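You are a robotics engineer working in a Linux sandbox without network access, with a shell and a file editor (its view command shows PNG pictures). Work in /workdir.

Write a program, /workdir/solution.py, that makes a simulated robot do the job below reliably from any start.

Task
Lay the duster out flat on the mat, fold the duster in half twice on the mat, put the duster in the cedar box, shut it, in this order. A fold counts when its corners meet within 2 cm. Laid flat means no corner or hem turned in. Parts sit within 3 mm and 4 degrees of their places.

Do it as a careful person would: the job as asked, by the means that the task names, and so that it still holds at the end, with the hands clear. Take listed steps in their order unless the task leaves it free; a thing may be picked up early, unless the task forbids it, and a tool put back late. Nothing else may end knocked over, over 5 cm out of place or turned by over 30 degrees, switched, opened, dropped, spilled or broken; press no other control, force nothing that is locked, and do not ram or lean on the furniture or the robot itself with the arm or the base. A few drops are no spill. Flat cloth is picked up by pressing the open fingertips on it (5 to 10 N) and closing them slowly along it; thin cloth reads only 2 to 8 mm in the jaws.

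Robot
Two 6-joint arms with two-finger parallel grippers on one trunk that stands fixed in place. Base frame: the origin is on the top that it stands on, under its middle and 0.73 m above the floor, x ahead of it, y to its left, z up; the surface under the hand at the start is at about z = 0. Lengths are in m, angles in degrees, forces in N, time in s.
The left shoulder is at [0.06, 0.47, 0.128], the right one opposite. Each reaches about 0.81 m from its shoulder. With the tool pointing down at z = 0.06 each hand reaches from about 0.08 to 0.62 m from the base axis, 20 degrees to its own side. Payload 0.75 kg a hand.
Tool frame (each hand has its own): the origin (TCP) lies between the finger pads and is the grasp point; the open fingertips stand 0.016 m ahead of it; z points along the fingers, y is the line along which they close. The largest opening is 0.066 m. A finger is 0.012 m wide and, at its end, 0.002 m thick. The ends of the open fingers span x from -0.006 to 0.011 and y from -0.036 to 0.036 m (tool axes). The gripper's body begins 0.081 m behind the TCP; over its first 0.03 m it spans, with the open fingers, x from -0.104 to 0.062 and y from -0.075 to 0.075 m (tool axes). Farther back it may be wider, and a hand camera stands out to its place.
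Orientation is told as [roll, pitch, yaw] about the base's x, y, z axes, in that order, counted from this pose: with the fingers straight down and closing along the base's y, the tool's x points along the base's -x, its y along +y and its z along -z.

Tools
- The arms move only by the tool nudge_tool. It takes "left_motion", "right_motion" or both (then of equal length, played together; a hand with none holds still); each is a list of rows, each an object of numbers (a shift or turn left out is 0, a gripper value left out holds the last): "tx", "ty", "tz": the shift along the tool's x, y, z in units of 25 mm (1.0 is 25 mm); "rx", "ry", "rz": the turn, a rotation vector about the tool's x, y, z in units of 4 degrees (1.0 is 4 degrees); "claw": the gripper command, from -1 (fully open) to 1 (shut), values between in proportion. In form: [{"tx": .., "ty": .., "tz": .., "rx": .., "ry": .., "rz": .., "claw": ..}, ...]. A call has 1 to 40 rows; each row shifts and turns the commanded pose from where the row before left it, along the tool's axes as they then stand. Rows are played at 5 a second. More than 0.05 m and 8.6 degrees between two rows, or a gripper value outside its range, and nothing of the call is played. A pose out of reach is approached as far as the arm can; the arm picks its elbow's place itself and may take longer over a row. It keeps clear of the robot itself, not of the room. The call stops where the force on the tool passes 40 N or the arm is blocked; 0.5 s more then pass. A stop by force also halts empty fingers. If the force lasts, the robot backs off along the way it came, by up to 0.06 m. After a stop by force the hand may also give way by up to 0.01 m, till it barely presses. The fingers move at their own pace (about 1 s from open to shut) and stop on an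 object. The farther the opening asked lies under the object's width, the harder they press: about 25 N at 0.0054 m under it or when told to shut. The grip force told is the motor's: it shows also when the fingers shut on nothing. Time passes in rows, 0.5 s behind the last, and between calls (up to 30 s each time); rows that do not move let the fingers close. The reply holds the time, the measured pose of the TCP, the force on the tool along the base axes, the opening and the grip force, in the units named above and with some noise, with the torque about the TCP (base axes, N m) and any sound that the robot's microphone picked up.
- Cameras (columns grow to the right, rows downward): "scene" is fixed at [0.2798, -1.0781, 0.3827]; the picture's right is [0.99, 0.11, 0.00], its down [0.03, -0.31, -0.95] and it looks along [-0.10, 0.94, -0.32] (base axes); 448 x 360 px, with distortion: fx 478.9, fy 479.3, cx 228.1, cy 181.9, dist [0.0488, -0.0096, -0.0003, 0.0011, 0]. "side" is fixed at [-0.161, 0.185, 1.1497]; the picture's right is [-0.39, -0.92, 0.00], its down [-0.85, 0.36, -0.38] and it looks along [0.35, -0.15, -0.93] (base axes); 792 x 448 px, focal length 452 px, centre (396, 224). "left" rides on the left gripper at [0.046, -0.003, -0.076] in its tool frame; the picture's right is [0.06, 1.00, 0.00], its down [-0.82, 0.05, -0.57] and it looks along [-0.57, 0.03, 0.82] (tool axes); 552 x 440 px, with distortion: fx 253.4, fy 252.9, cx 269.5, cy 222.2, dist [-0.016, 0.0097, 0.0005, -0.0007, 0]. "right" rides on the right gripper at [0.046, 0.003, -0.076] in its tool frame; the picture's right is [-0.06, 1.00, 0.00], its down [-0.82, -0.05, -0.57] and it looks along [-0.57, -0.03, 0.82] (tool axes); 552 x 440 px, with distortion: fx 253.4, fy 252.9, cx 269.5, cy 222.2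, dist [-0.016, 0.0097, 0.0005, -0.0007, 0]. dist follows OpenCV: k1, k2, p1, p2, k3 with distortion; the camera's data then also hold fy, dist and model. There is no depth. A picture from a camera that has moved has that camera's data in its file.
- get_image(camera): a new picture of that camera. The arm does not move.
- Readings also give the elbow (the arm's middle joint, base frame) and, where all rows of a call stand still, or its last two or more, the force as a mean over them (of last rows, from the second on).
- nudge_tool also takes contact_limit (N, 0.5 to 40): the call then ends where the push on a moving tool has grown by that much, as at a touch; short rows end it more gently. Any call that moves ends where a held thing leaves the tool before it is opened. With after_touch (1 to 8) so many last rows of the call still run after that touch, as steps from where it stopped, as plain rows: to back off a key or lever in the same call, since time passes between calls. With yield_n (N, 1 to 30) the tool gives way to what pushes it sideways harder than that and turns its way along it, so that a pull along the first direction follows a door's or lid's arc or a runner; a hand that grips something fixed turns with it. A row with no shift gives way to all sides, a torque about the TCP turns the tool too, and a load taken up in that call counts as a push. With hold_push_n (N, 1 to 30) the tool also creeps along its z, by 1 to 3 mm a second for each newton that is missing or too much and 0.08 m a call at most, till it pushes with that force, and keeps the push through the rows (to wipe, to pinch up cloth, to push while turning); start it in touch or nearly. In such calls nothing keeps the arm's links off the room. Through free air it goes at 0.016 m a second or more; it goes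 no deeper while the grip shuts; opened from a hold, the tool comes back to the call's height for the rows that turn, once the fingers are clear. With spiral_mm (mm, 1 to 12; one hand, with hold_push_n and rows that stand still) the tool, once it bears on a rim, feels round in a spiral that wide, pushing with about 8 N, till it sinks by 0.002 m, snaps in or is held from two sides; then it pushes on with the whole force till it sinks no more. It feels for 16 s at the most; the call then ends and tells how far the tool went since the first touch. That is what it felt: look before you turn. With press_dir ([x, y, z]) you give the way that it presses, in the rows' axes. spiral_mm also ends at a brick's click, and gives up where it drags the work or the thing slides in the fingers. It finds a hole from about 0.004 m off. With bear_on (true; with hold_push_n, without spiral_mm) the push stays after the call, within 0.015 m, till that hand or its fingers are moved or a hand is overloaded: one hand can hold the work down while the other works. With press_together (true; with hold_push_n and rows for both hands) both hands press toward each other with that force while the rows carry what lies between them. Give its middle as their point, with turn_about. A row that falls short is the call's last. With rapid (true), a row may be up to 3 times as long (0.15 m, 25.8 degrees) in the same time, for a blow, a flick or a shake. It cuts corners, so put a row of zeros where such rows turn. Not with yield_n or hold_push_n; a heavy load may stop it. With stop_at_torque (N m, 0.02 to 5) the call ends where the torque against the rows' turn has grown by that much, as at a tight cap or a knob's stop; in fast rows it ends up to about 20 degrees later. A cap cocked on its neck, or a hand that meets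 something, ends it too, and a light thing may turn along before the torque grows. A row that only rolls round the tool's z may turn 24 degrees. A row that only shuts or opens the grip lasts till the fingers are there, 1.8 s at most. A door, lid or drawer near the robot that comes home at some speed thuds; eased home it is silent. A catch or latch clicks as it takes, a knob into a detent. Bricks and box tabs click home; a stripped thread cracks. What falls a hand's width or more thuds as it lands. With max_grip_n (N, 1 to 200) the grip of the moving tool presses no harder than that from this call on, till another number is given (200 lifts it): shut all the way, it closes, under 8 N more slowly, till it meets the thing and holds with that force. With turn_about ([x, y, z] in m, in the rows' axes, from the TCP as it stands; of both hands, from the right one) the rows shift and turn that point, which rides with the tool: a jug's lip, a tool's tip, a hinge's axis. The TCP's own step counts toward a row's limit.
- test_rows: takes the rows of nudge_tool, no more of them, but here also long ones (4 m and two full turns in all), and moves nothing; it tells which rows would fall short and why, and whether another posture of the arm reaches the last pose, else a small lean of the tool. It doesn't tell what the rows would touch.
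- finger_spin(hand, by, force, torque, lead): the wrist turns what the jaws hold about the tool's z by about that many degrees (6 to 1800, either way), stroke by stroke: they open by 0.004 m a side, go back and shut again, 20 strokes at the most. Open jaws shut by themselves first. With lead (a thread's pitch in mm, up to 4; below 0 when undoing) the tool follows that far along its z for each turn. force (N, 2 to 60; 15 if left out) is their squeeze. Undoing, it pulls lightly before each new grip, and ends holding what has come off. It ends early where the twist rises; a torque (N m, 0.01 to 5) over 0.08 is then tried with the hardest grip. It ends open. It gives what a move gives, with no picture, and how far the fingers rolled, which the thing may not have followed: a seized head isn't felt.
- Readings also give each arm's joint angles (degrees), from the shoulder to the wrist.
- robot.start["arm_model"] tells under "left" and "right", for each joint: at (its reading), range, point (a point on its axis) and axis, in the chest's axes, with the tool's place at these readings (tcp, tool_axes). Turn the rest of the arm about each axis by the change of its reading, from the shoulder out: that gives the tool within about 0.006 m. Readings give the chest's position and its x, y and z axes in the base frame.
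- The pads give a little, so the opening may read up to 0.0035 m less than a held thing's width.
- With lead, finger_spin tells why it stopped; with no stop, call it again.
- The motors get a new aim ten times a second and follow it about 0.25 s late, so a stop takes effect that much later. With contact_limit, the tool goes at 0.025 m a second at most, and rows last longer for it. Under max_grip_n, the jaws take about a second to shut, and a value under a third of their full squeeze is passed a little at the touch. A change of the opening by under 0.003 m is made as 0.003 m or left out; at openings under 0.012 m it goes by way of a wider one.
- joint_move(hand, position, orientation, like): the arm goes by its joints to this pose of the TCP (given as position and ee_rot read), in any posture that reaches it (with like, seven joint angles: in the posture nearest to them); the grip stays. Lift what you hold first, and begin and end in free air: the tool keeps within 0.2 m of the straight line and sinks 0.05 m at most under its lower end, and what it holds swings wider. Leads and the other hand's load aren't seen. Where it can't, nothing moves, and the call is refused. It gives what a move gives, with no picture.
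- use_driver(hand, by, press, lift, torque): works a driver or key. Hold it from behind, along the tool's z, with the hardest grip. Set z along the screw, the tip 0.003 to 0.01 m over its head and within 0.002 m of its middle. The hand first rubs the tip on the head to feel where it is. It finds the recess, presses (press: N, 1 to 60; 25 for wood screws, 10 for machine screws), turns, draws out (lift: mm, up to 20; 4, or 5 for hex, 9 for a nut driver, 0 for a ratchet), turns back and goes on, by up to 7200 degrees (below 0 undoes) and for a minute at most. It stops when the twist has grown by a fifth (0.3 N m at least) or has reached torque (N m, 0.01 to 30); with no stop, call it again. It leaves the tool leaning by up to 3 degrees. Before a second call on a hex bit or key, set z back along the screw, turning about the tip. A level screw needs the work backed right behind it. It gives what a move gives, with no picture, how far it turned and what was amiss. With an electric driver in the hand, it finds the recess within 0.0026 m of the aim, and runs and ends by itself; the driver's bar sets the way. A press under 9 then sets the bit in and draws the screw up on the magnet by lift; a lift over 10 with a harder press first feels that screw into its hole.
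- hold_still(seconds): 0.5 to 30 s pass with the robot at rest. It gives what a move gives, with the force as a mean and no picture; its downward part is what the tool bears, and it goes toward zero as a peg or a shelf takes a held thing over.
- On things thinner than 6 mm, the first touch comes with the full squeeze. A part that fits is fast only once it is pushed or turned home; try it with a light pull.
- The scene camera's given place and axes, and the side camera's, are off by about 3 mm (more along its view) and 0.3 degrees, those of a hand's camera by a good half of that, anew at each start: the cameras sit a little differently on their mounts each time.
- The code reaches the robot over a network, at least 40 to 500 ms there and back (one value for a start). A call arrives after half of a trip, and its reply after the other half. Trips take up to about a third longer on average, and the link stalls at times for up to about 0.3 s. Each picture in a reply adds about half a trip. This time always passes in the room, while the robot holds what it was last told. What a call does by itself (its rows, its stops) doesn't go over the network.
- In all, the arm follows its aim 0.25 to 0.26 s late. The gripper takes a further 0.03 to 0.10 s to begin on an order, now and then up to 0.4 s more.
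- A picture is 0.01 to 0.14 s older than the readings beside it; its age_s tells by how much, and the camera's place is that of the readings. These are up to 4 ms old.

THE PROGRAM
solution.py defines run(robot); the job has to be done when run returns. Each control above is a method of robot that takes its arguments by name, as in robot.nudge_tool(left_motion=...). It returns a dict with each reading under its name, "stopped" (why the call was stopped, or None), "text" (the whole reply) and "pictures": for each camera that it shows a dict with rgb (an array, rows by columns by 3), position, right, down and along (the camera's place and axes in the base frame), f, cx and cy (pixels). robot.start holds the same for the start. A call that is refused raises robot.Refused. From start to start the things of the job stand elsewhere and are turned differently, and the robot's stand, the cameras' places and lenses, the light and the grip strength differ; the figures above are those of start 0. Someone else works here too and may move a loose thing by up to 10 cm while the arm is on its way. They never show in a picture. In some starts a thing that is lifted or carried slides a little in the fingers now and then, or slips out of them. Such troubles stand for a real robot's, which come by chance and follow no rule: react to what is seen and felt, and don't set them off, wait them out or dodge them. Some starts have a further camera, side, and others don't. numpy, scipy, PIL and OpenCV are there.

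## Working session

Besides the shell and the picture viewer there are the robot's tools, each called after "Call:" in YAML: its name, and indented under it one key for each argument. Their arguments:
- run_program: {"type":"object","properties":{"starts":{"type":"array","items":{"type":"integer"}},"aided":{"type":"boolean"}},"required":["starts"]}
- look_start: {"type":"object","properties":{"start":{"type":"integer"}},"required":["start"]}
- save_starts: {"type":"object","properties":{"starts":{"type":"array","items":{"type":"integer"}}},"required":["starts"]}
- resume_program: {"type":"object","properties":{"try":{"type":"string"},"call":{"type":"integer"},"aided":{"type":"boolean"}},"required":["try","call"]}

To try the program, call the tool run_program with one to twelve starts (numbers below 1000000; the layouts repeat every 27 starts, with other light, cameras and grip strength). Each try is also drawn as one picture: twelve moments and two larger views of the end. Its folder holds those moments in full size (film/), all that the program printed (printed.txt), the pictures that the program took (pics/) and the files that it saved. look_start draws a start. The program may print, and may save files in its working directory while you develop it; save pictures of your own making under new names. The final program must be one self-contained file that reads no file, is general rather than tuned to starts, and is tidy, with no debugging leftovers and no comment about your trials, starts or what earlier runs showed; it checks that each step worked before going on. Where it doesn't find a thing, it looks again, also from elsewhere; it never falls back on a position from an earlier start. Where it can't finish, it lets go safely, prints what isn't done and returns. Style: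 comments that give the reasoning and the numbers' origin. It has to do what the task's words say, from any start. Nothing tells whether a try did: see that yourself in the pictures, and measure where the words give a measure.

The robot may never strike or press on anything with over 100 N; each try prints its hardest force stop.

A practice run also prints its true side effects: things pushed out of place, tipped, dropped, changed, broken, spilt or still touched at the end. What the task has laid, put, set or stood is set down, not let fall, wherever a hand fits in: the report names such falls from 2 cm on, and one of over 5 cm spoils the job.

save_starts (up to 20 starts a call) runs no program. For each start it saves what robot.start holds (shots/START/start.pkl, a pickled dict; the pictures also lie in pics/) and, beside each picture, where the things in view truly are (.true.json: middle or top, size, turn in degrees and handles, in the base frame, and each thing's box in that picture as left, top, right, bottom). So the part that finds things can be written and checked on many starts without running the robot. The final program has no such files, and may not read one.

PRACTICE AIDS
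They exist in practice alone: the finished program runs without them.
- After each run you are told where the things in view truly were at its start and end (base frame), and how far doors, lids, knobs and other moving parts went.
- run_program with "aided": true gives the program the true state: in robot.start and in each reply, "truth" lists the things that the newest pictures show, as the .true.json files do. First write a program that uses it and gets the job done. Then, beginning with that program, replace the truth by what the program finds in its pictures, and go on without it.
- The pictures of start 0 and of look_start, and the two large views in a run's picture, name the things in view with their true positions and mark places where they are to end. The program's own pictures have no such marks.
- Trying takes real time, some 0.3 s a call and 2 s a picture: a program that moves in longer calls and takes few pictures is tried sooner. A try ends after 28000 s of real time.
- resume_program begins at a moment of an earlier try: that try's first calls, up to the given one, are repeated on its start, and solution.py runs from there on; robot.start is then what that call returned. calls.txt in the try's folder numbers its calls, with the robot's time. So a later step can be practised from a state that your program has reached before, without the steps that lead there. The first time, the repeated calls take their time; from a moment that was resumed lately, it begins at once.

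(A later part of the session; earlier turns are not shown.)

```bash
cd /workdir && ls && wc -l src/* && cat build.py && cat src/10_base* src/20_arm*
```

```text
__pycache__
build.py
cal.py
calfit.py
crop.py
dev.py
devh.py
exp.py
lag.py
last.sh
mont.py
off.py
old_devh.py
outv.py
pics
prof.sh
rep.sh
runs
shots
show.sh
solution.py
src
start0
t1.py
t2.py
tmp
topv.py
   95 src/10_base.py
  253 src/20_arm.py
   85 src/30_view.py
  173 src/40_mat.py
  168 src/50_cloth.py
  123 src/55_box.py
  154 src/58_scout.py
  134 src/60_hands.py
  117 src/70_flat.py
 1302 total
import sys,glob
def lib(upto='99'): return '\n\n'.join(open(f).read() for f in sorted(glob.glob('/workdir/src/[0-9]*.py')) if f.split('/')[-1][:2]<=upto)
if __name__=='__main__':
    s=lib(sys.argv[1] if len(sys.argv)>1 else '99')
    for f in sys.argv[2:]: s+='\n\n'+open(f).read()
    open('/workdir/solution.py','w').write(s); compile(s,'solution.py','exec')
import itertools

import cv2
import numpy as np
from scipy import ndimage
from scipy.optimize import least_squares

# ---------------------------------------------------------------- geometry

UP = np.array([0.0, 0.0, 1.0])
FINGERS_DOWN = np.diag([-1.0, 1.0, -1.0])   # the tool's axes at roll = pitch = yaw = 0
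TIP_AHEAD = 0.016                           # fingertips ahead of the TCP
FULL_OPENING = 0.066


class Trouble(Exception):
    """A step cannot be carried out as planned."""


def vec(*parts):
    return np.hstack(parts).astype(float)


def norm(v):
    return float(np.linalg.norm(v))


def unit(v):
    return np.asarray(v, float) / max(norm(v), 1e-12)


def heading(degrees):
    return vec(np.cos(np.radians(degrees)), np.sin(np.radians(degrees)))


def bearing(v):
    return float(np.degrees(np.arctan2(v[1], v[0])))


def across(v):
    """The level vector a quarter turn to the left of v."""
    return vec(-v[1], v[0])


def wrap(angle, period=360.0):
    return (angle + period / 2) % period - period / 2


def rotation(rotvec):
    return cv2.Rodrigues(np.asarray(rotvec, float))[0]


def rotvec_of(R):
    axis = 0.5 * vec(R[2, 1] - R[1, 2], R[0, 2] - R[2, 0], R[1, 0] - R[0, 1])
    cosine = (np.trace(R) - 1) / 2
    if cosine < -0.99:
        return cv2.Rodrigues(np.ascontiguousarray(R))[0].ravel()
    return unit(axis) * np.arctan2(norm(axis), cosine)


def spin(axis, degrees):
    return rotation(np.eye(3)["xyz".index(axis)] * np.radians(degrees))


def pose_of(position, R):
    T = np.eye(4)
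    T[:3, :3], T[:3, 3] = R, position
    return T


def inverse(T):
    return pose_of(-T[:3, :3].T @ T[:3, 3], T[:3, :3].T)


def shifted(T, by):
    return pose_of(T[:3, 3] + by, T[:3, :3])


def between(A, B, share):
    turn = rotvec_of(A[:3, :3].T @ B[:3, :3])
    return pose_of(A[:3, 3] + share * (B[:3, 3] - A[:3, 3]), A[:3, :3] @ rotation(share * turn))


def attitude(yaw, lean=0.0):
    """Fingers down, closing across the yaw, leaning toward the yaw: both tips stay level."""
    return spin("z", yaw) @ spin("y", -lean) @ FINGERS_DOWN


def tip_pose(point, R):
    """The TCP's pose that puts the fingertips at this point."""
    return pose_of(point - TIP_AHEAD * R[:, 2], R)


def tip_of(T):
    return T[:3, 3] + TIP_AHEAD * T[:3, 2]
# ---------------------------------------------------------------- the arms

# Spread of an arm's errors: six joint offsets (rad), then the shift of its foot, the shift of
# its camera on the mount (m) and the camera's turn (rad).  The sizes are those of the data sheet:
# some millimetres and 2 to 6 degrees at the tool, mostly from the light wrist joints.
ERROR_SPREAD = vec(np.radians([0.5, 0.5, 0.5, 2.5, 2.5, 3.5]), [0.006] * 3, [0.002] * 3,
                   np.radians([0.2] * 3))


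class Arm:
    """One arm: its readings, its kinematics and its calibration.

    Poses are true ones, in the frame that the mat's grid fixes, unless they are called 'read'.
    """

    def __init__(self, name, start):
        model = start["arm_model"][name]
        chest = pose_of(start["chest position"], np.array(start["chest axes"]).T)
        self.name = name
        self.joints = [i for i, axis in enumerate(model["axis"]) if any(axis)]
        self.axes = [unit(chest[:3, :3] @ model["axis"][i]) for i in self.joints]
        self.points = [(chest @ vec(model["point"][i], 1))[:3] for i in self.joints]
        self.rest_angles = np.radians(model["at"])[self.joints]
        self.limits = np.radians(model["range"])[self.joints]
        left, _, right = np.linalg.svd(np.array(model["tool_axes"]).T)
        self.rest_pose = chest @ pose_of(model["tcp"], left @ right)
        self.shoulder = self.points[1]
        self.errors = np.zeros(len(ERROR_SPREAD))
        self.update(start)
        self.forget_command()
        self.view = self.grey = None        # its camera's last picture, and the mat's colour in it

    def update(self, reply):
        roll, pitch, yaw = reply[self.name + "_ee_rot"]
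        R = spin("z", yaw) @ spin("y", pitch) @ spin("x", roll) @ FINGERS_DOWN
        self.read_pose = pose_of(reply[self.name + "_position"], R)
        self.angles = np.radians(reply[self.name + "_joint angles"])[self.joints]
        self.width = reply[self.name + "_width"]
        self.force = vec(reply.get(self.name + "_mean force", reply[self.name + "_ft_force"]))

    def forget_command(self):
        """After a stop or a regulated push the robot goes on from where the tool is."""
        self.command, self.command_angles = self.read_pose, self.angles

    def chain(self, angles):
        """The tool's pose at these joint angles, and the Jacobian there."""
        T, axes, points = np.eye(4), [], []
        for axis, point, change in zip(self.axes, self.points, angles - self.rest_angles):
            axes.append(T[:3, :3] @ axis)
            points.append(T[:3, :3] @ point + T[:3, 3])
            R = rotation(axis * change)
            T = T @ pose_of(point - R @ point, R)
        T = T @ self.rest_pose
        return T, np.hstack([np.cross(axes, T[:3, 3] - points), axes]).T

    def pose_at(self, angles, errors=None):
        errors = self.errors if errors is None else errors
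        return shifted(self.chain(angles + errors[:6])[0], errors[6:9])

    def correction(self, angles, errors=None):
        """What turns a read pose at these joint readings into the true one."""
        return self.pose_at(angles, errors) @ inverse(self.chain(angles)[0])

    def camera_pose(self, angles, told, errors=None):
        errors = self.errors if errors is None else errors
        return self.correction(angles, errors) @ told @ pose_of(errors[9:12], rotation(errors[12:]))

    @property
    def pose(self):
        return self.correction(self.angles) @ self.read_pose

    @property
    def aim(self):
        return self.correction(self.command_angles) @ self.command

    @property
    def tip(self):
        return tip_of(self.pose)

    def solve(self, pose, near=None, margin=2.0):
        """Joint readings that truly give this pose, or None if it is out of reach."""
        goal = shifted(pose, -self.errors[6:9])
        if near is None:
            near = self.posture_toward(pose)
        angles = near + self.errors[:6]
        for _ in range(40):
            T, J = self.chain(angles)
            miss = vec(goal[:3, 3] - T[:3, 3], rotvec_of(goal[:3, :3] @ T[:3, :3].T))
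            if norm(miss) < 2e-5:
                angles = angles - self.errors[:6]
                room = np.minimum(angles - self.limits[:, 0], self.limits[:, 1] - angles)
                # A nearly straight elbow can neither feel nor hold a height.
                bent = angles[2] > np.radians(15 + margin)
                return angles if bent and room.min() > np.radians(margin) else None
            step = np.linalg.solve(J.T @ J + 1e-6 * np.eye(6), J.T @ miss)
            angles = angles + step * min(1.0, 0.4 / np.abs(step).max())
        return None

    def posture_toward(self, pose):
        """An elbow-up posture that faces this pose, as a first guess for solve."""
        facing = bearing(pose[:3, 3] - self.shoulder)
        roll = wrap(bearing(pose[:3, 1]) - 90 - facing)
        sense = np.sign(self.axes[0][2])
        return np.radians([sense * facing, 15, 90, 0, 75, -sense * roll])

    def reaches(self, pose, margin=6.0):
        return self.solve(pose, margin=margin) is not None

    def toward(self, point, R):
        """The fingertips at this point, leaning outward from R as far as the reach calls for."""
        axis = -vec(across(unit((point - self.shoulder)[:2])), 0)
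        for lean in range(0, 58, 3):
            pose = tip_pose(point, rotation(axis * np.radians(lean)) @ R)
            if self.reaches(pose):
                return pose
        raise Trouble(f"the {self.name} arm does not reach {np.round(point, 3)}")

    def rows(self, track):
        """Rows for a list of (pose, opening), and the command that they leave."""
        rows, command, angles = [], self.command, self.command_angles
        for pose, opening in track:
            if pose is not None:
                angles = self.solve(pose, angles, margin=0.5)
                if angles is None:
                    raise Trouble(f"the {self.name} arm does not reach {np.round(pose[:3, 3], 3)}")
            goal = command if pose is None else inverse(self.correction(angles)) @ pose
            step = inverse(command) @ goal
            amounts = vec(step[:3, 3] / 0.025, np.degrees(rotvec_of(step[:3, :3])) / 4)
            rows.append(dict(zip(("tx", "ty", "tz", "rx", "ry", "rz"), amounts.round(5).tolist())))
            if opening is not None:
                rows[-1]["claw"] = float(np.clip(1 - 2 * opening / FULL_OPENING, -1, 1))
            command = goal
        return rows, command, angles


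class Rig:
    """Both arms and the cameras."""

    ROWS_PER_SECOND = 5
    MOST_ROWS = 40

    def __init__(self, robot):
        self.robot = robot
        self.left, self.right = Arm("left", robot.start), Arm("right", robot.start)
        self.arms = (self.left, self.right)
        for arm in self.arms:
            self.look(arm)

    def other(self, arm):
        return self.left if arm is self.right else self.right

    def play(self, tracks, **options):
        """Plays {arm: [(pose or None, opening or None), ...]}; tells why it stopped, or None."""
        count = max(len(track) for track in tracks.values())
        tracks = {arm: track + [(None, None)] * (count - len(track)) for arm, track in tracks.items()}
        if count > self.MOST_ROWS:
            for arm, track in tracks.items():
                arm.rows(track)             # nothing moves unless all of it is within reach
        for first in range(0, count, self.MOST_ROWS):
            plans = {arm: arm.rows(track[first:first + self.MOST_ROWS]) for arm, track in tracks.items()}
            motions = {arm.name + "_motion": plan[0] for arm, plan in plans.items()}
            try:
                reply = self.robot.nudge_tool(**motions, **options)
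            except self.robot.Refused as refusal:
                raise Trouble(f"a move was refused: {refusal}")
            for arm in self.arms:
                arm.update(reply)
            stopped = reply["stopped"] or ("out of reach" if "out of reach" in reply["text"] else None)
            for arm, (_, command, angles) in plans.items():
                arm.command, arm.command_angles = command, angles
                if stopped or "hold_push_n" in options:
                    arm.forget_command()
            if stopped:
                return stopped
        return None

    def move(self, ways, speed=0.18, opening=None, **options):
        """Moves {arm: pose or list of poses} in step along straight lines, easing in and out."""
        ways = {arm: [arm.aim] + (way if isinstance(way, list) else [way]) for arm, way in ways.items()}
        times = [0.0]
        for leg in range(len(next(iter(ways.values()))) - 1):
            steps = [inverse(way[leg]) @ way[leg + 1] for way in ways.values()]
            # 38 degrees a second stays under the 8.6 degrees that a row may turn.
            times.append(times[-1] + max(1e-4, *(max(norm(step[:3, 3]) / speed,
                         np.degrees(norm(rotvec_of(step[:3, :3]))) / 38) for step in steps)))
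        count = int(np.ceil(times[-1] * self.ROWS_PER_SECOND + 1.5))
        pace = np.minimum(1, np.minimum(np.arange(count) + 1, count - np.arange(count)) / 2)
        moments = np.cumsum(pace) / pace.sum() * times[-1]
        places = np.interp(moments, times, np.arange(len(times)))
        legs = np.minimum(places.astype(int), len(times) - 2)
        tracks = {arm: [(between(way[leg], way[leg + 1], place - leg), opening)
                        for leg, place in zip(legs, places)] for arm, way in ways.items()}
        return self.play(tracks, **options)

    def follow(self, stages, **options):
        """Moves through a list of {arm: pose}."""
        return self.move({arm: [stage[arm] for stage in stages] for arm in stages[0]}, **options)

    def route(self, goals):
        """Stages to {arm: pose} along straight lines in the joints, which never wind a wrist up."""
        ends = {arm: arm.solve(pose) for arm, pose in goals.items()}
        if any(end is None for end in ends.values()):
            raise Trouble("a pose is out of reach")
        return [{arm: arm.pose_at(arm.command_angles + (end - arm.command_angles) * share)
                 for arm, end in ends.items()} for share in (0.25, 0.5, 0.75)] + [goals]

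    def travel(self, goals, opening=FULL_OPENING):
        """Takes empty hands through free air."""
        stopped = self.follow(self.route(goals), speed=0.24, opening=opening)
        if stopped:
            raise Trouble(f"a hand was stopped on its way: {stopped}")

    def allows(self, stages):
        """Whether the arms get through a list of {arm: pose} without meeting the robot itself."""
        try:
            motions = {arm.name + "_motion": arm.rows([(stage[arm], None) for stage in stages])[0]
                       for arm in stages[0]}
            text = self.robot.test_rows(**motions)["text"]
        except (Trouble, self.robot.Refused):
            return False
        return "short" not in text

    def settle(self, goals, within=0.0015, tries=3):
        """Friction leaves the soft joints short of their aim: aims past it by what is missing."""
        for _ in range(tries):
            misses = {arm: (goal[:3, 3] - arm.pose[:3, 3], goal[:3, :3] @ arm.pose[:3, :3].T)
                      for arm, goal in goals.items()}
            tracks = {arm: [(pose_of(arm.aim[:3, 3] + shift, turn @ arm.aim[:3, :3]), None), (None, None)]
                      for arm, (shift, turn) in misses.items()
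                      if max(norm(shift), 0.2 * norm(rotvec_of(turn))) > within}
            if not tracks:
                return
            self.play(tracks)

    def sink_toward(self, arm, goal, heights):
        """Comes down over a pose in steps, and puts right on each what the last one missed.

        A joint that turns back loses some millimetres to friction, so the hand never stops sinking.
        """
        for height in heights:
            miss = goal[:3, 3] + UP * height - arm.pose[:3, 3]
            turn = goal[:3, :3] @ arm.pose[:3, :3].T
            aim = pose_of(arm.aim[:3, 3] + vec(miss[:2], min(miss[2], -0.001)), turn @ arm.aim[:3, :3])
            if self.play({arm: [(between(arm.aim, aim, 0.6), None), (aim, None)] + [(None, None)] * 3}):
                raise Trouble("the hand met something on its way down")

    def jaws(self, arms, opening, rows=2, **options):
        return self.play({arm: [(None, opening)] * rows for arm in arms}, **options)

    def look(self, arm):
        picture = self.robot.get_image(camera=arm.name)["pictures"][arm.name]
        arm.view = View(picture, arm)
        return arm.view
```

```bash
cd /workdir && cat src/30_view* src/40_mat* src/50_cloth*
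```

```text
# ---------------------------------------------------------------- pictures

def sample(image, pixels):
    """The image's values at an array of (column, row) places; NaN outside of it."""
    flat = pixels.reshape(-1, 2).astype(np.float32)
    count = len(flat)
    flat = np.vstack([flat, np.zeros((-count % 1000, 2), np.float32)]).reshape(-1, 1000, 2)
    values = cv2.remap(image, flat, None, cv2.INTER_LINEAR, borderValue=(np.nan,) * 3)
    return values.reshape(-1, *image.shape[2:])[:count].reshape(pixels.shape[:-1] + image.shape[2:])


def disc(radius):
    return cv2.getStructuringElement(cv2.MORPH_ELLIPSE, (2 * radius + 1,) * 2)


def grow(mask, radius):
    return cv2.dilate(mask.astype(np.uint8), disc(radius)) > 0


def shrink(mask, radius):
    return ~grow(~mask, radius)


def blur(image, sigma):
    return cv2.GaussianBlur(image.astype(np.float32), (0, 0), sigma)


class View:
    """A picture with its camera's true pose."""

    def __init__(self, picture, arm=None):
        self.rgb = blur(picture["rgb"], 0.7)
        self.focal = vec(picture["f"], picture.get("fy", picture["f"]))
        self.middle = vec(picture["cx"], picture["cy"])
        self.distortion = vec(picture.get("dist", np.zeros(5)))
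        left, _, right = np.linalg.svd(np.array([picture[k] for k in ("right", "down", "along")]).T)
        self.told = self.pose = pose_of(picture["position"], left @ right)
        self.arm = arm
        if arm is not None:
            self.angles, self.tool = arm.angles, arm.pose
            self.pose = arm.camera_pose(self.angles, self.told)

    def project(self, points, pose=None):
        pose = self.pose if pose is None else pose
        q = (points - pose[:3, 3]) @ pose[:3, :3]
        x, y = (q[..., i] / np.maximum(q[..., 2], 1e-3) for i in (0, 1))
        r2 = np.minimum(x * x + y * y, 3.0)     # the lens model holds within the picture only
        k1, k2, p1, p2, k3 = self.distortion
        k = 1 + r2 * (k1 + r2 * (k2 + r2 * k3))
        bent = np.stack([x * k + 2 * p1 * x * y + p2 * (r2 + 2 * x * x),
                         y * k + 2 * p2 * x * y + p1 * (r2 + 2 * y * y)], -1)
        pixels = np.clip(bent * self.focal + self.middle, -1e4, 1e4)
        return np.where(q[..., 2:] > 1e-3, pixels, -1e4)

    def rays(self, pixels):
        """Directions in the camera's own axes."""
        K = np.array([[self.focal[0], 0, self.middle[0]], [0, self.focal[1], self.middle[1]], [0, 0, 1]])
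        flat = cv2.undistortPoints(np.asarray(pixels, float).reshape(-1, 1, 2), K, self.distortion)
        return np.c_[flat.reshape(-1, 2), np.ones(len(flat))]

    def on_level(self, pixels, height=0.0):
        return hit_level(self.pose, self.rays(pixels), height)


def hit_level(pose, rays, height=0.0):
    """Where a camera's rays meet the level at this height."""
    rays = rays @ pose[:3, :3].T
    return pose[:3, 3] + rays * ((height - pose[2, 3]) / np.minimum(rays[:, 2:], -1e-3))


class Chart:
    """A square map of the bench seen from above: rows run along x and columns along y."""

    def __init__(self, middle, size, cell):
        self.cell = cell
        self.origin = np.asarray(middle[:2], float) - size / 2
        steps = np.arange(round(size / cell) + 1) * cell
        self.places = self.origin + np.stack(np.meshgrid(steps, steps, indexing="ij"), -1)

    def draw(self, view, image, height=0.0, pose=None):
        points = np.dstack([self.places, np.full(self.places.shape[:2], height)])
        return sample(image.astype(np.float32), view.project(points, pose))

    def at(self, layer, places):
        return sample(layer.astype(np.float32), ((places - self.origin) / self.cell)[..., ::-1])
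# ---------------------------------------------------------------- the mat as a yardstick

# The cutting mat is 0.40 m square, with light lines every 40 mm and a dark rim 8 mm wide.
MAT_SIZE = 0.40
MAT_LINES = np.arange(-4, 5) * 0.04
MAT_RIM = MAT_SIZE / 2 - 0.004


def mat_marks():
    """Points on the lines, clear of their crossings: place, normal, and +1 if light, -1 if dark."""
    along = vec(np.add.outer(MAT_LINES[:-1], [0.012, 0.028]).ravel(), -0.172, 0.172)
    marks = [(np.roll([offset, spot], axis), np.roll([1, 0], axis), 1 if abs(offset) < MAT_RIM else -1)
             for axis in (0, 1) for offset in vec(MAT_LINES, -MAT_RIM, MAT_RIM) for spot in along]
    places, normals, signs = (np.array(column, float) for column in zip(*marks))
    return np.pad(places, ((0, 0), (0, 1))), np.pad(normals, ((0, 0), (0, 1))), signs


def grey_shades(view):
    """Log brightness, without the black fingers and the warm-coloured cloth and wood."""
    rgb = blur(view.rgb, 1.2)
    brightest = rgb.max(2)
    black = brightest < 0.27 * np.percentile(brightest, 80)
    warm = rgb[..., 0] - rgb[..., 2] > 0.35 * brightest
    return np.where(grow(black | warm, 1), np.nan, np.log(view.rgb.mean(2) + 4)).astype(np.float32)


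def grid_attitude(view, shades):
    """The camera's true attitude and the grid's yaw, from lines that must cross at right angles."""
    lines = cv2.createLineSegmentDetector(scale=1.0, quant=0.7).detect(view.rgb.mean(2).astype(np.uint8))[0]
    if lines is None:
        return None
    ends = lines.reshape(-1, 2, 2)
    lengths = np.linalg.norm(ends[:, 0] - ends[:, 1], axis=1)
    clear = np.where(grow(np.isnan(shades), 3), np.nan, 0).astype(np.float32)
    steep = (view.rays(ends.mean(1)) @ view.pose[:3, :3].T)[:, 2] < -0.5
    keep = (lengths > 10) & np.isfinite(sample(clear, ends.mean(1))) & steep
    if keep.sum() < 20:
        return None
    planes = np.cross(view.rays(ends[keep, 0]), view.rays(ends[keep, 1])) @ view.pose[:3, :3].T
    best = (0.0, None, None)
    for tilt in np.radians(np.mgrid[-10:10.1:0.5, -10:10.1:0.5].reshape(2, -1).T):
        turn = rotation(vec(tilt, 0))
        level = planes @ turn.T
        fourfold = np.exp(4j * np.arctan2(level[:, 1], level[:, 0]))
        mean = np.sum(lengths[keep] * fourfold)
        for width in (0.4, 0.1):
            agree = lengths[keep] / (1 + (np.angle(fourfold / mean) / width) ** 2)
            mean = np.sum(agree * fourfold)
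        if agree.sum() > best[0]:
            best = (agree.sum(), turn @ view.pose[:3, :3], np.degrees(np.angle(mean)) / 4)
    return best[1:]


def rough_mat_fit(view, shades, mat=None):
    """The camera's pose over the mat to some millimetres, by sliding the grid over a top view."""
    found = grid_attitude(view, shades)
    if found is None:
        return None
    R, yaw = found
    if mat is not None:
        yaw = bearing(mat[:3, 0]) + wrap(yaw - bearing(mat[:3, 0]), 90)
    # The hand is turned about its fingertips, which the readings place well.
    tcp = view.arm.pose[:3, 3]
    camera = pose_of(tcp + R @ view.pose[:3, :3].T @ (view.pose[:3, 3] - tcp), R)
    camera = pose_of(np.zeros(3), spin("z", -yaw)) @ camera
    chart = Chart(camera[:3, 3], 1.3, 0.002)
    top = chart.draw(view, shades, pose=camera)
    places, normals, signs = mat_marks()
    score = 0
    for axis in (0, 1):
        for sign, reach, most in ((1, 3, 0.08), (-1, 4, 0.3)):
            ridge = np.minimum(*(sign * (top - np.roll(top, by, axis)) for by in (reach, -reach)))
            ridge = blur(np.clip(np.nan_to_num(ridge), 0, most), 2.0)
            comb = np.zeros((201, 201), np.float32)
            cells = np.round(places[(normals[:, axis] > 0) & (signs == sign), :2] / chart.cell).astype(int)
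            comb[tuple(cells.T + 100)] = 1
            score = score + cv2.filter2D(ridge - blur(ridge, 10), -1, comb, borderType=cv2.BORDER_CONSTANT)
    if mat is not None:
        expected = spin("z", -yaw)[:2, :2] @ mat[:2, 3]
        score = np.where(np.linalg.norm(chart.places - expected, axis=2) < 0.07, score, -1)
    middle = chart.places[np.unravel_index(np.argmax(score), score.shape)]
    return shifted(camera, -vec(middle, 0))


def fine_mat_fit(view, shades, camera, reaches=(0.012, 0.008, 0.004, 0.003)):
    """Fits the camera's pose over the mat to the lines; gives it and its covariance, or None."""
    places, normals, signs = mat_marks()
    beside = np.where(signs > 0, 0.005, 0.008)[:, None, None] * normals[:, None]
    for reach in reaches:
        offsets = np.arange(-reach, reach + 1e-6, 0.0005)
        probes = places[:, None] + normals[:, None] * offsets[:, None]
        on, before, behind = (sample(shades, view.project(probes + k * beside, camera)) for k in (0, -1, 1))
        ridge = np.minimum((on - before) * signs[:, None], (on - behind) * signs[:, None])
        whole = np.isfinite(ridge).all(1)
        ridge = cv2.GaussianBlur(np.nan_to_num(ridge), (5, 1), 0)
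        peak, height = ridge.argmax(1), ridge.max(1)
        seen = whole & (height > np.where(signs > 0, 0.03, 0.12)) & (peak > 0) & (peak < len(offsets) - 1)
        if min(np.sum(seen & (normals[:, axis] > 0)) for axis in (0, 1)) < 15:
            return None
        near_peak = np.abs(np.arange(len(offsets)) - peak[:, None]) < 8
        weights = (np.clip(ridge - 0.6 * height[:, None], 0, None) * near_peak)[seen]
        found = places[seen] + normals[seen] * (weights @ offsets / weights.sum(1))[:, None]
        rays = view.rays(view.project(found, camera))
        # 0.4 pixels, as they fall on the mat.
        distance = np.linalg.norm(places[seen] - camera[:3, 3], axis=1)
        spread = 0.4 * distance ** 2 / camera[2, 3] / view.focal[0] + 0.0002

        def misses(change):
            hits = hit_level(camera @ pose_of(change[:3], rotation(change[3:])), rays)
            return ((hits - places[seen]) * normals[seen]).sum(1) / spread

        fit = least_squares(misses, np.zeros(6), loss="soft_l1")
        camera = camera @ pose_of(fit.x[:3], rotation(fit.x[3:]))
    # A grid that is one line off loses a rim; a bad fit leaves most marks off their lines.
    rim_shown = whole & (signs < 0)
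    if np.median(np.abs(fit.fun)) > 0.4 or np.sum(seen & (signs < 0)) < max(8, 0.6 * rim_shown.sum()):
        return None
    return camera, np.linalg.inv(fit.jac.T @ fit.jac)


class Calibration:
    """Finds the mat and the arms' errors together, from the hand cameras' views of its grid."""

    def __init__(self, rig):
        self.rig = rig
        self.mat = None
        self.sights = []

    def count(self, arm):
        return sum(view.arm is arm for view, _, _ in self.sights)

    def add(self, view):
        shades = grey_shades(view)
        fit = None
        if self.count(view.arm) >= 3:
            fit = fine_mat_fit(view, shades, inverse(self.mat) @ view.pose)
        if fit is None:
            camera = rough_mat_fit(view, shades, self.mat)
            fit = camera is not None and fine_mat_fit(view, shades, camera)
        if not fit:
            return False
        camera, covariance = fit
        if self.mat is None:
            rough = view.pose @ inverse(camera)
            self.mat = pose_of(vec(rough[:2, 3], 0), spin("z", bearing(rough[:3, 0])))
        # Play in the gears adds about 0.4 mm and 0.07 degrees that no fixed offset explains.
        covariance = covariance + np.diag(vec([0.0004] * 3, np.radians([0.07] * 3)) ** 2)
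        self.sights.append((view, camera, np.linalg.cholesky(np.linalg.inv(covariance)).T))
        self.solve()
        view.pose = view.arm.camera_pose(view.angles, view.told)
        return True

    def solve(self):
        arms = self.rig.arms

        def unpack(x):
            errors = dict(zip(arms, x[3:].reshape(2, -1) * ERROR_SPREAD))
            return pose_of(vec(x[:2] * 0.01, 0), spin("z", x[2])), errors

        def misses(x):
            mat, errors = unpack(x)
            parts = [x[3:]]
            for view, camera, weight in self.sights:
                miss = inverse(mat @ camera) @ view.arm.camera_pose(view.angles, view.told, errors[view.arm])
                parts.append(weight @ vec(miss[:3, 3], rotvec_of(miss[:3, :3])))
            return np.concatenate(parts)

        guess = vec(self.mat[:2, 3] / 0.01, bearing(self.mat[:3, 0]), *(arm.errors / ERROR_SPREAD for arm in arms))
        fit = least_squares(misses, guess, loss="soft_l1", f_scale=2.5, max_nfev=8)
        self.mat, errors = unpack(fit.x)
        for arm in arms:
            arm.errors = errors[arm]
        self.misses = np.abs(fit.fun[len(guess) - 3:]).reshape(-1, 6).max(1)
# ---------------------------------------------------------------- seeing the duster

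SIDE = 0.27     # the duster's edge


def behind_fingers(points, camera, tool):
    """Which of these points the open fingers hide from their own hand's camera."""
    eye = (inverse(tool) @ camera)[:3, 3]
    rays = (points - camera[:3, 3]) @ tool[:3, :3]
    share = (np.sign(rays[..., 1]) * FULL_OPENING / 2 - eye[1]) / (rays[..., 1] + 1e-9)
    x, back = eye[0] + share * rays[..., 0], TIP_AHEAD - eye[2] - share * rays[..., 2]
    # A finger's inner face is a triangle that widens toward the palm; 4 mm are added all round.
    return (back > -0.004) & (x < 0.013 + 0.32 * back) & ((x > -0.005 - 0.2 * back) | (back > 0.06))


def sight_quality(points, view, camera, tool):
    """How steeply a hand's camera looks down on these points; 0 where it does not see them."""
    pixels = view.project(points, camera)
    inside = np.all((pixels > 3) & (pixels < np.array(view.rgb.shape[1::-1]) - 4), axis=-1)
    steep = (camera[2, 3] - points[..., 2]) / np.linalg.norm(points - camera[:3, 3], axis=-1)
    return np.where(inside & (steep > 0.6) & ~behind_fingers(points, camera, tool), steep, 0)


def hues(view):
    """Two images: how orange each pixel is, and whether it is too vivid to be cedar.

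    With the mat taken as grey, the log of red over green is 0.6 on the duster and 0.35 to 0.6 on
    the wood.  Green over blue tells them apart, but for the box's walls, and those are dim.
    """
    red, green, blue = np.moveaxis((view.rgb + 3) / view.arm.grey, 2, 0)
    return np.log(red / green), (np.log(green / blue) > 0.58) & (red - blue > 0.8)


class Outline:
    """The duster as seen from above, put together from several pictures."""

    CELL = 0.002

    def __init__(self, middle, height, wooden):
        self.chart, self.height = Chart(middle, 1.0, self.CELL), height
        self.points = np.dstack([self.chart.places, np.full(self.chart.places.shape[:2], height)])
        self.wooden = wooden(self.chart.places)
        self.quality = np.zeros(self.wooden.shape)
        self.orange = np.zeros(self.wooden.shape, bool)
        self.mask = None

    def read(self, view):
        """How well a picture shows each cell, and which of them are cloth."""
        orange, vivid = (self.chart.draw(view, image, self.height) for image in hues(view))
        return (sight_quality(self.points, view, view.pose, view.tool),
                np.where(self.wooden, vivid > 0.5, orange > 0.3))

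    def add(self, view):
        quality, orange = self.read(view)
        self.orange = np.where(quality > self.quality, orange, self.orange)
        self.quality = np.maximum(quality, self.quality)
        cloth = grow(shrink(self.orange, 1), 1)
        # Parts that a finger cuts apart in the picture still belong together.
        labels, count = ndimage.label(cloth | (grow(cloth, 20) & (self.quality == 0)))
        sizes = np.bincount(labels[cloth], minlength=count + 1)
        big_enough = sizes.max() * self.CELL ** 2 > 0.03 * SIDE ** 2
        self.mask = ndimage.binary_fill_holes(cloth & (labels == sizes.argmax())) if big_enough else None

    def unseen(self):
        """Points that may be cloth and have not been in a picture."""
        blank = (self.quality == 0) & ~self.mask
        return self.points[blank & grow(blank & grow(self.mask, 2), 20)]

    def has_moved(self, view):
        """Whether a later picture shows 3 cm2 of bare mat well inside the rim."""
        quality, orange = self.read(view)
        bare = (quality > 0.7) & ~orange & (self.chart.draw(view, view.rgb[..., 1]) > 0.6 * view.arm.grey[1])
        return np.sum(bare & (self.depth > 0.01)) * self.CELL ** 2 > 0.0003

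    def close(self):
        """Traces the rim in steps of 2 mm, anticlockwise."""
        contours = cv2.findContours(self.mask.astype(np.uint8), cv2.RETR_EXTERNAL, cv2.CHAIN_APPROX_NONE)[0]
        rim = self.chart.places[tuple(max(contours, key=len)[:, 0, ::-1].T)]
        rim = ndimage.gaussian_filter1d(rim, 0.8, axis=0, mode="wrap")
        if cv2.contourArea(rim.astype(np.float32), oriented=True) < 0:
            rim = rim[::-1]
        rim = np.vstack([rim, rim[:1]])
        way = np.r_[0, np.cumsum(np.linalg.norm(np.diff(rim, axis=0), axis=1))]
        steps = np.arange(0, way[-1], self.CELL)
        self.rim = np.stack([np.interp(steps, way, rim[:, axis]) for axis in (0, 1)], 1)
        self.middle = self.chart.places[self.mask].mean(0)
        self.openness = self.mask.sum() * self.CELL ** 2 / SIDE ** 2
        self.depth = ndimage.distance_transform_edt(self.mask) * self.CELL
        return self

    def inside(self, places):
        """How far these places lie inside the rim."""
        return self.chart.at(self.depth, np.asarray(places, float))

    def arms_at(self, index, length):
        """The directions in which the rim runs on from a point, forward and backward."""
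        steps = round(length / self.CELL)
        return [unit(self.rim[(index + by) % len(self.rim)] - self.rim[index]) for by in (steps, -steps)]

    def angles(self, length):
        """The inner angle at each point of the rim, between chords of this length."""
        ahead, behind = (np.roll(self.rim, by * round(length / self.CELL), 0) - self.rim for by in (-1, 1))
        return np.degrees(np.angle((behind @ [1, 1j]) / (ahead @ [1, 1j]))) % 360

    def corners(self):
        """The indices of the rim's outward corners."""
        angles = (self.angles(0.012) + self.angles(0.026)) / 2
        sharpest = angles == ndimage.minimum_filter1d(angles, 17, mode="wrap")
        return np.flatnonzero(sharpest & (angles < 150))

    def stretch_of_rim(self, first, last):
        return self.rim[(first + np.arange((last - first) % len(self.rim) + 1)) % len(self.rim)]

    def hems(self):
        """Straight runs of the rim that may be whole hems, as (doubt, first index, last index)."""
        corners, found = self.corners(), []
        # A clean corner is square both close up and farther in; a pleated one is a narrow tail.
        skew = (np.abs(self.angles(0.026) - 90) + np.abs(self.angles(0.06) - 90)) / 2
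        for first in corners:
            for last in corners:
                run = self.stretch_of_rim(first, last)
                length = norm(run[-1] - run[0])
                if not 0.6 * SIDE < length < 1.08 * SIDE or len(run) * self.CELL > 1.15 * length:
                    continue
                bow = np.abs((run - run[0]) @ across(unit(run[-1] - run[0]))).max()
                doubt = abs(length - SIDE) / 0.025 + bow / 0.015 + skew[[first, last]].sum() / 45
                found.append((float(doubt), first, last))
        return sorted(found)


class Quad:
    """Four straight sides fitted to an outline; its corners run anticlockwise from the near right."""

    def __init__(self, outline):
        self.outline, rim = outline, outline.rim
        corners = cv2.boxPoints(cv2.minAreaRect((rim * 1000).astype(np.float32))).astype(float) / 1000
        corners = np.array(sorted(corners, key=lambda corner: bearing(corner - corners.mean(0))))
        for reach in (0.02, 0.012, 0.006, 0.004):
            normals, offsets = [], []
            for start, end in zip(corners, np.roll(corners, -1, 0)):
                inward = across(unit(end - start))
                share, off = (rim - start) @ (end - start) / norm(end - start) ** 2, (rim - start) @ inward
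                near = (np.abs(share - 0.5) < 0.42) & (np.abs(off) < reach)
                slope, offset = np.polyfit(share[near], off[near], 1) if near.sum() > 15 else (0, 0)
                normals.append(across(unit(end - start + slope * inward)))
                offsets.append(normals[-1] @ (start + offset * inward))
            corners = np.array([np.linalg.lstsq([normals[i - 1], normals[i]], [offsets[i - 1], offsets[i]],
                                                rcond=None)[0] for i in range(4)])
        self.corners, self.middle = corners, corners.mean(0)
        self.sides = np.linalg.norm(np.roll(corners, -1, 0) - corners, axis=1)
        self.diagonals = np.linalg.norm(corners[2:] - corners[:2], axis=1)
        # How far the cloth falls short of each corner, and how far its rim strays from the sides.
        self.blunt = np.linalg.norm(rim[:, None] - corners, axis=2).min(0)
        self.stray = np.abs((rim @ np.array(normals).T - offsets).min(1)).max()

    def at(self, ahead, left):
        """The point at these shares (0 to 1) of the way from the near side and from the right one."""
        return vec((1 - ahead) * (1 - left), ahead * (1 - left), ahead * left, (1 - ahead) * left) @ self.corners

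    def is_flat(self):
        """A corner or hem that is turned in costs 13 mm or more: the cloth bends no tighter."""
        return (self.sides.min() > SIDE - 0.01 and self.diagonals.min() > np.sqrt(2) * SIDE - 0.016
                and self.blunt.max() < 0.009 and self.stray < 0.009)

    def is_folded(self, length, width):
        """Whether all layers lie on one oblong; corners 2 cm apart would add 1 cm or more to it."""
        excess = self.sides - [length, width, length, width]
        return excess.max() < 0.012 and excess.min() > -0.02 and self.blunt.max() < 0.018 and self.stray < 0.014
```

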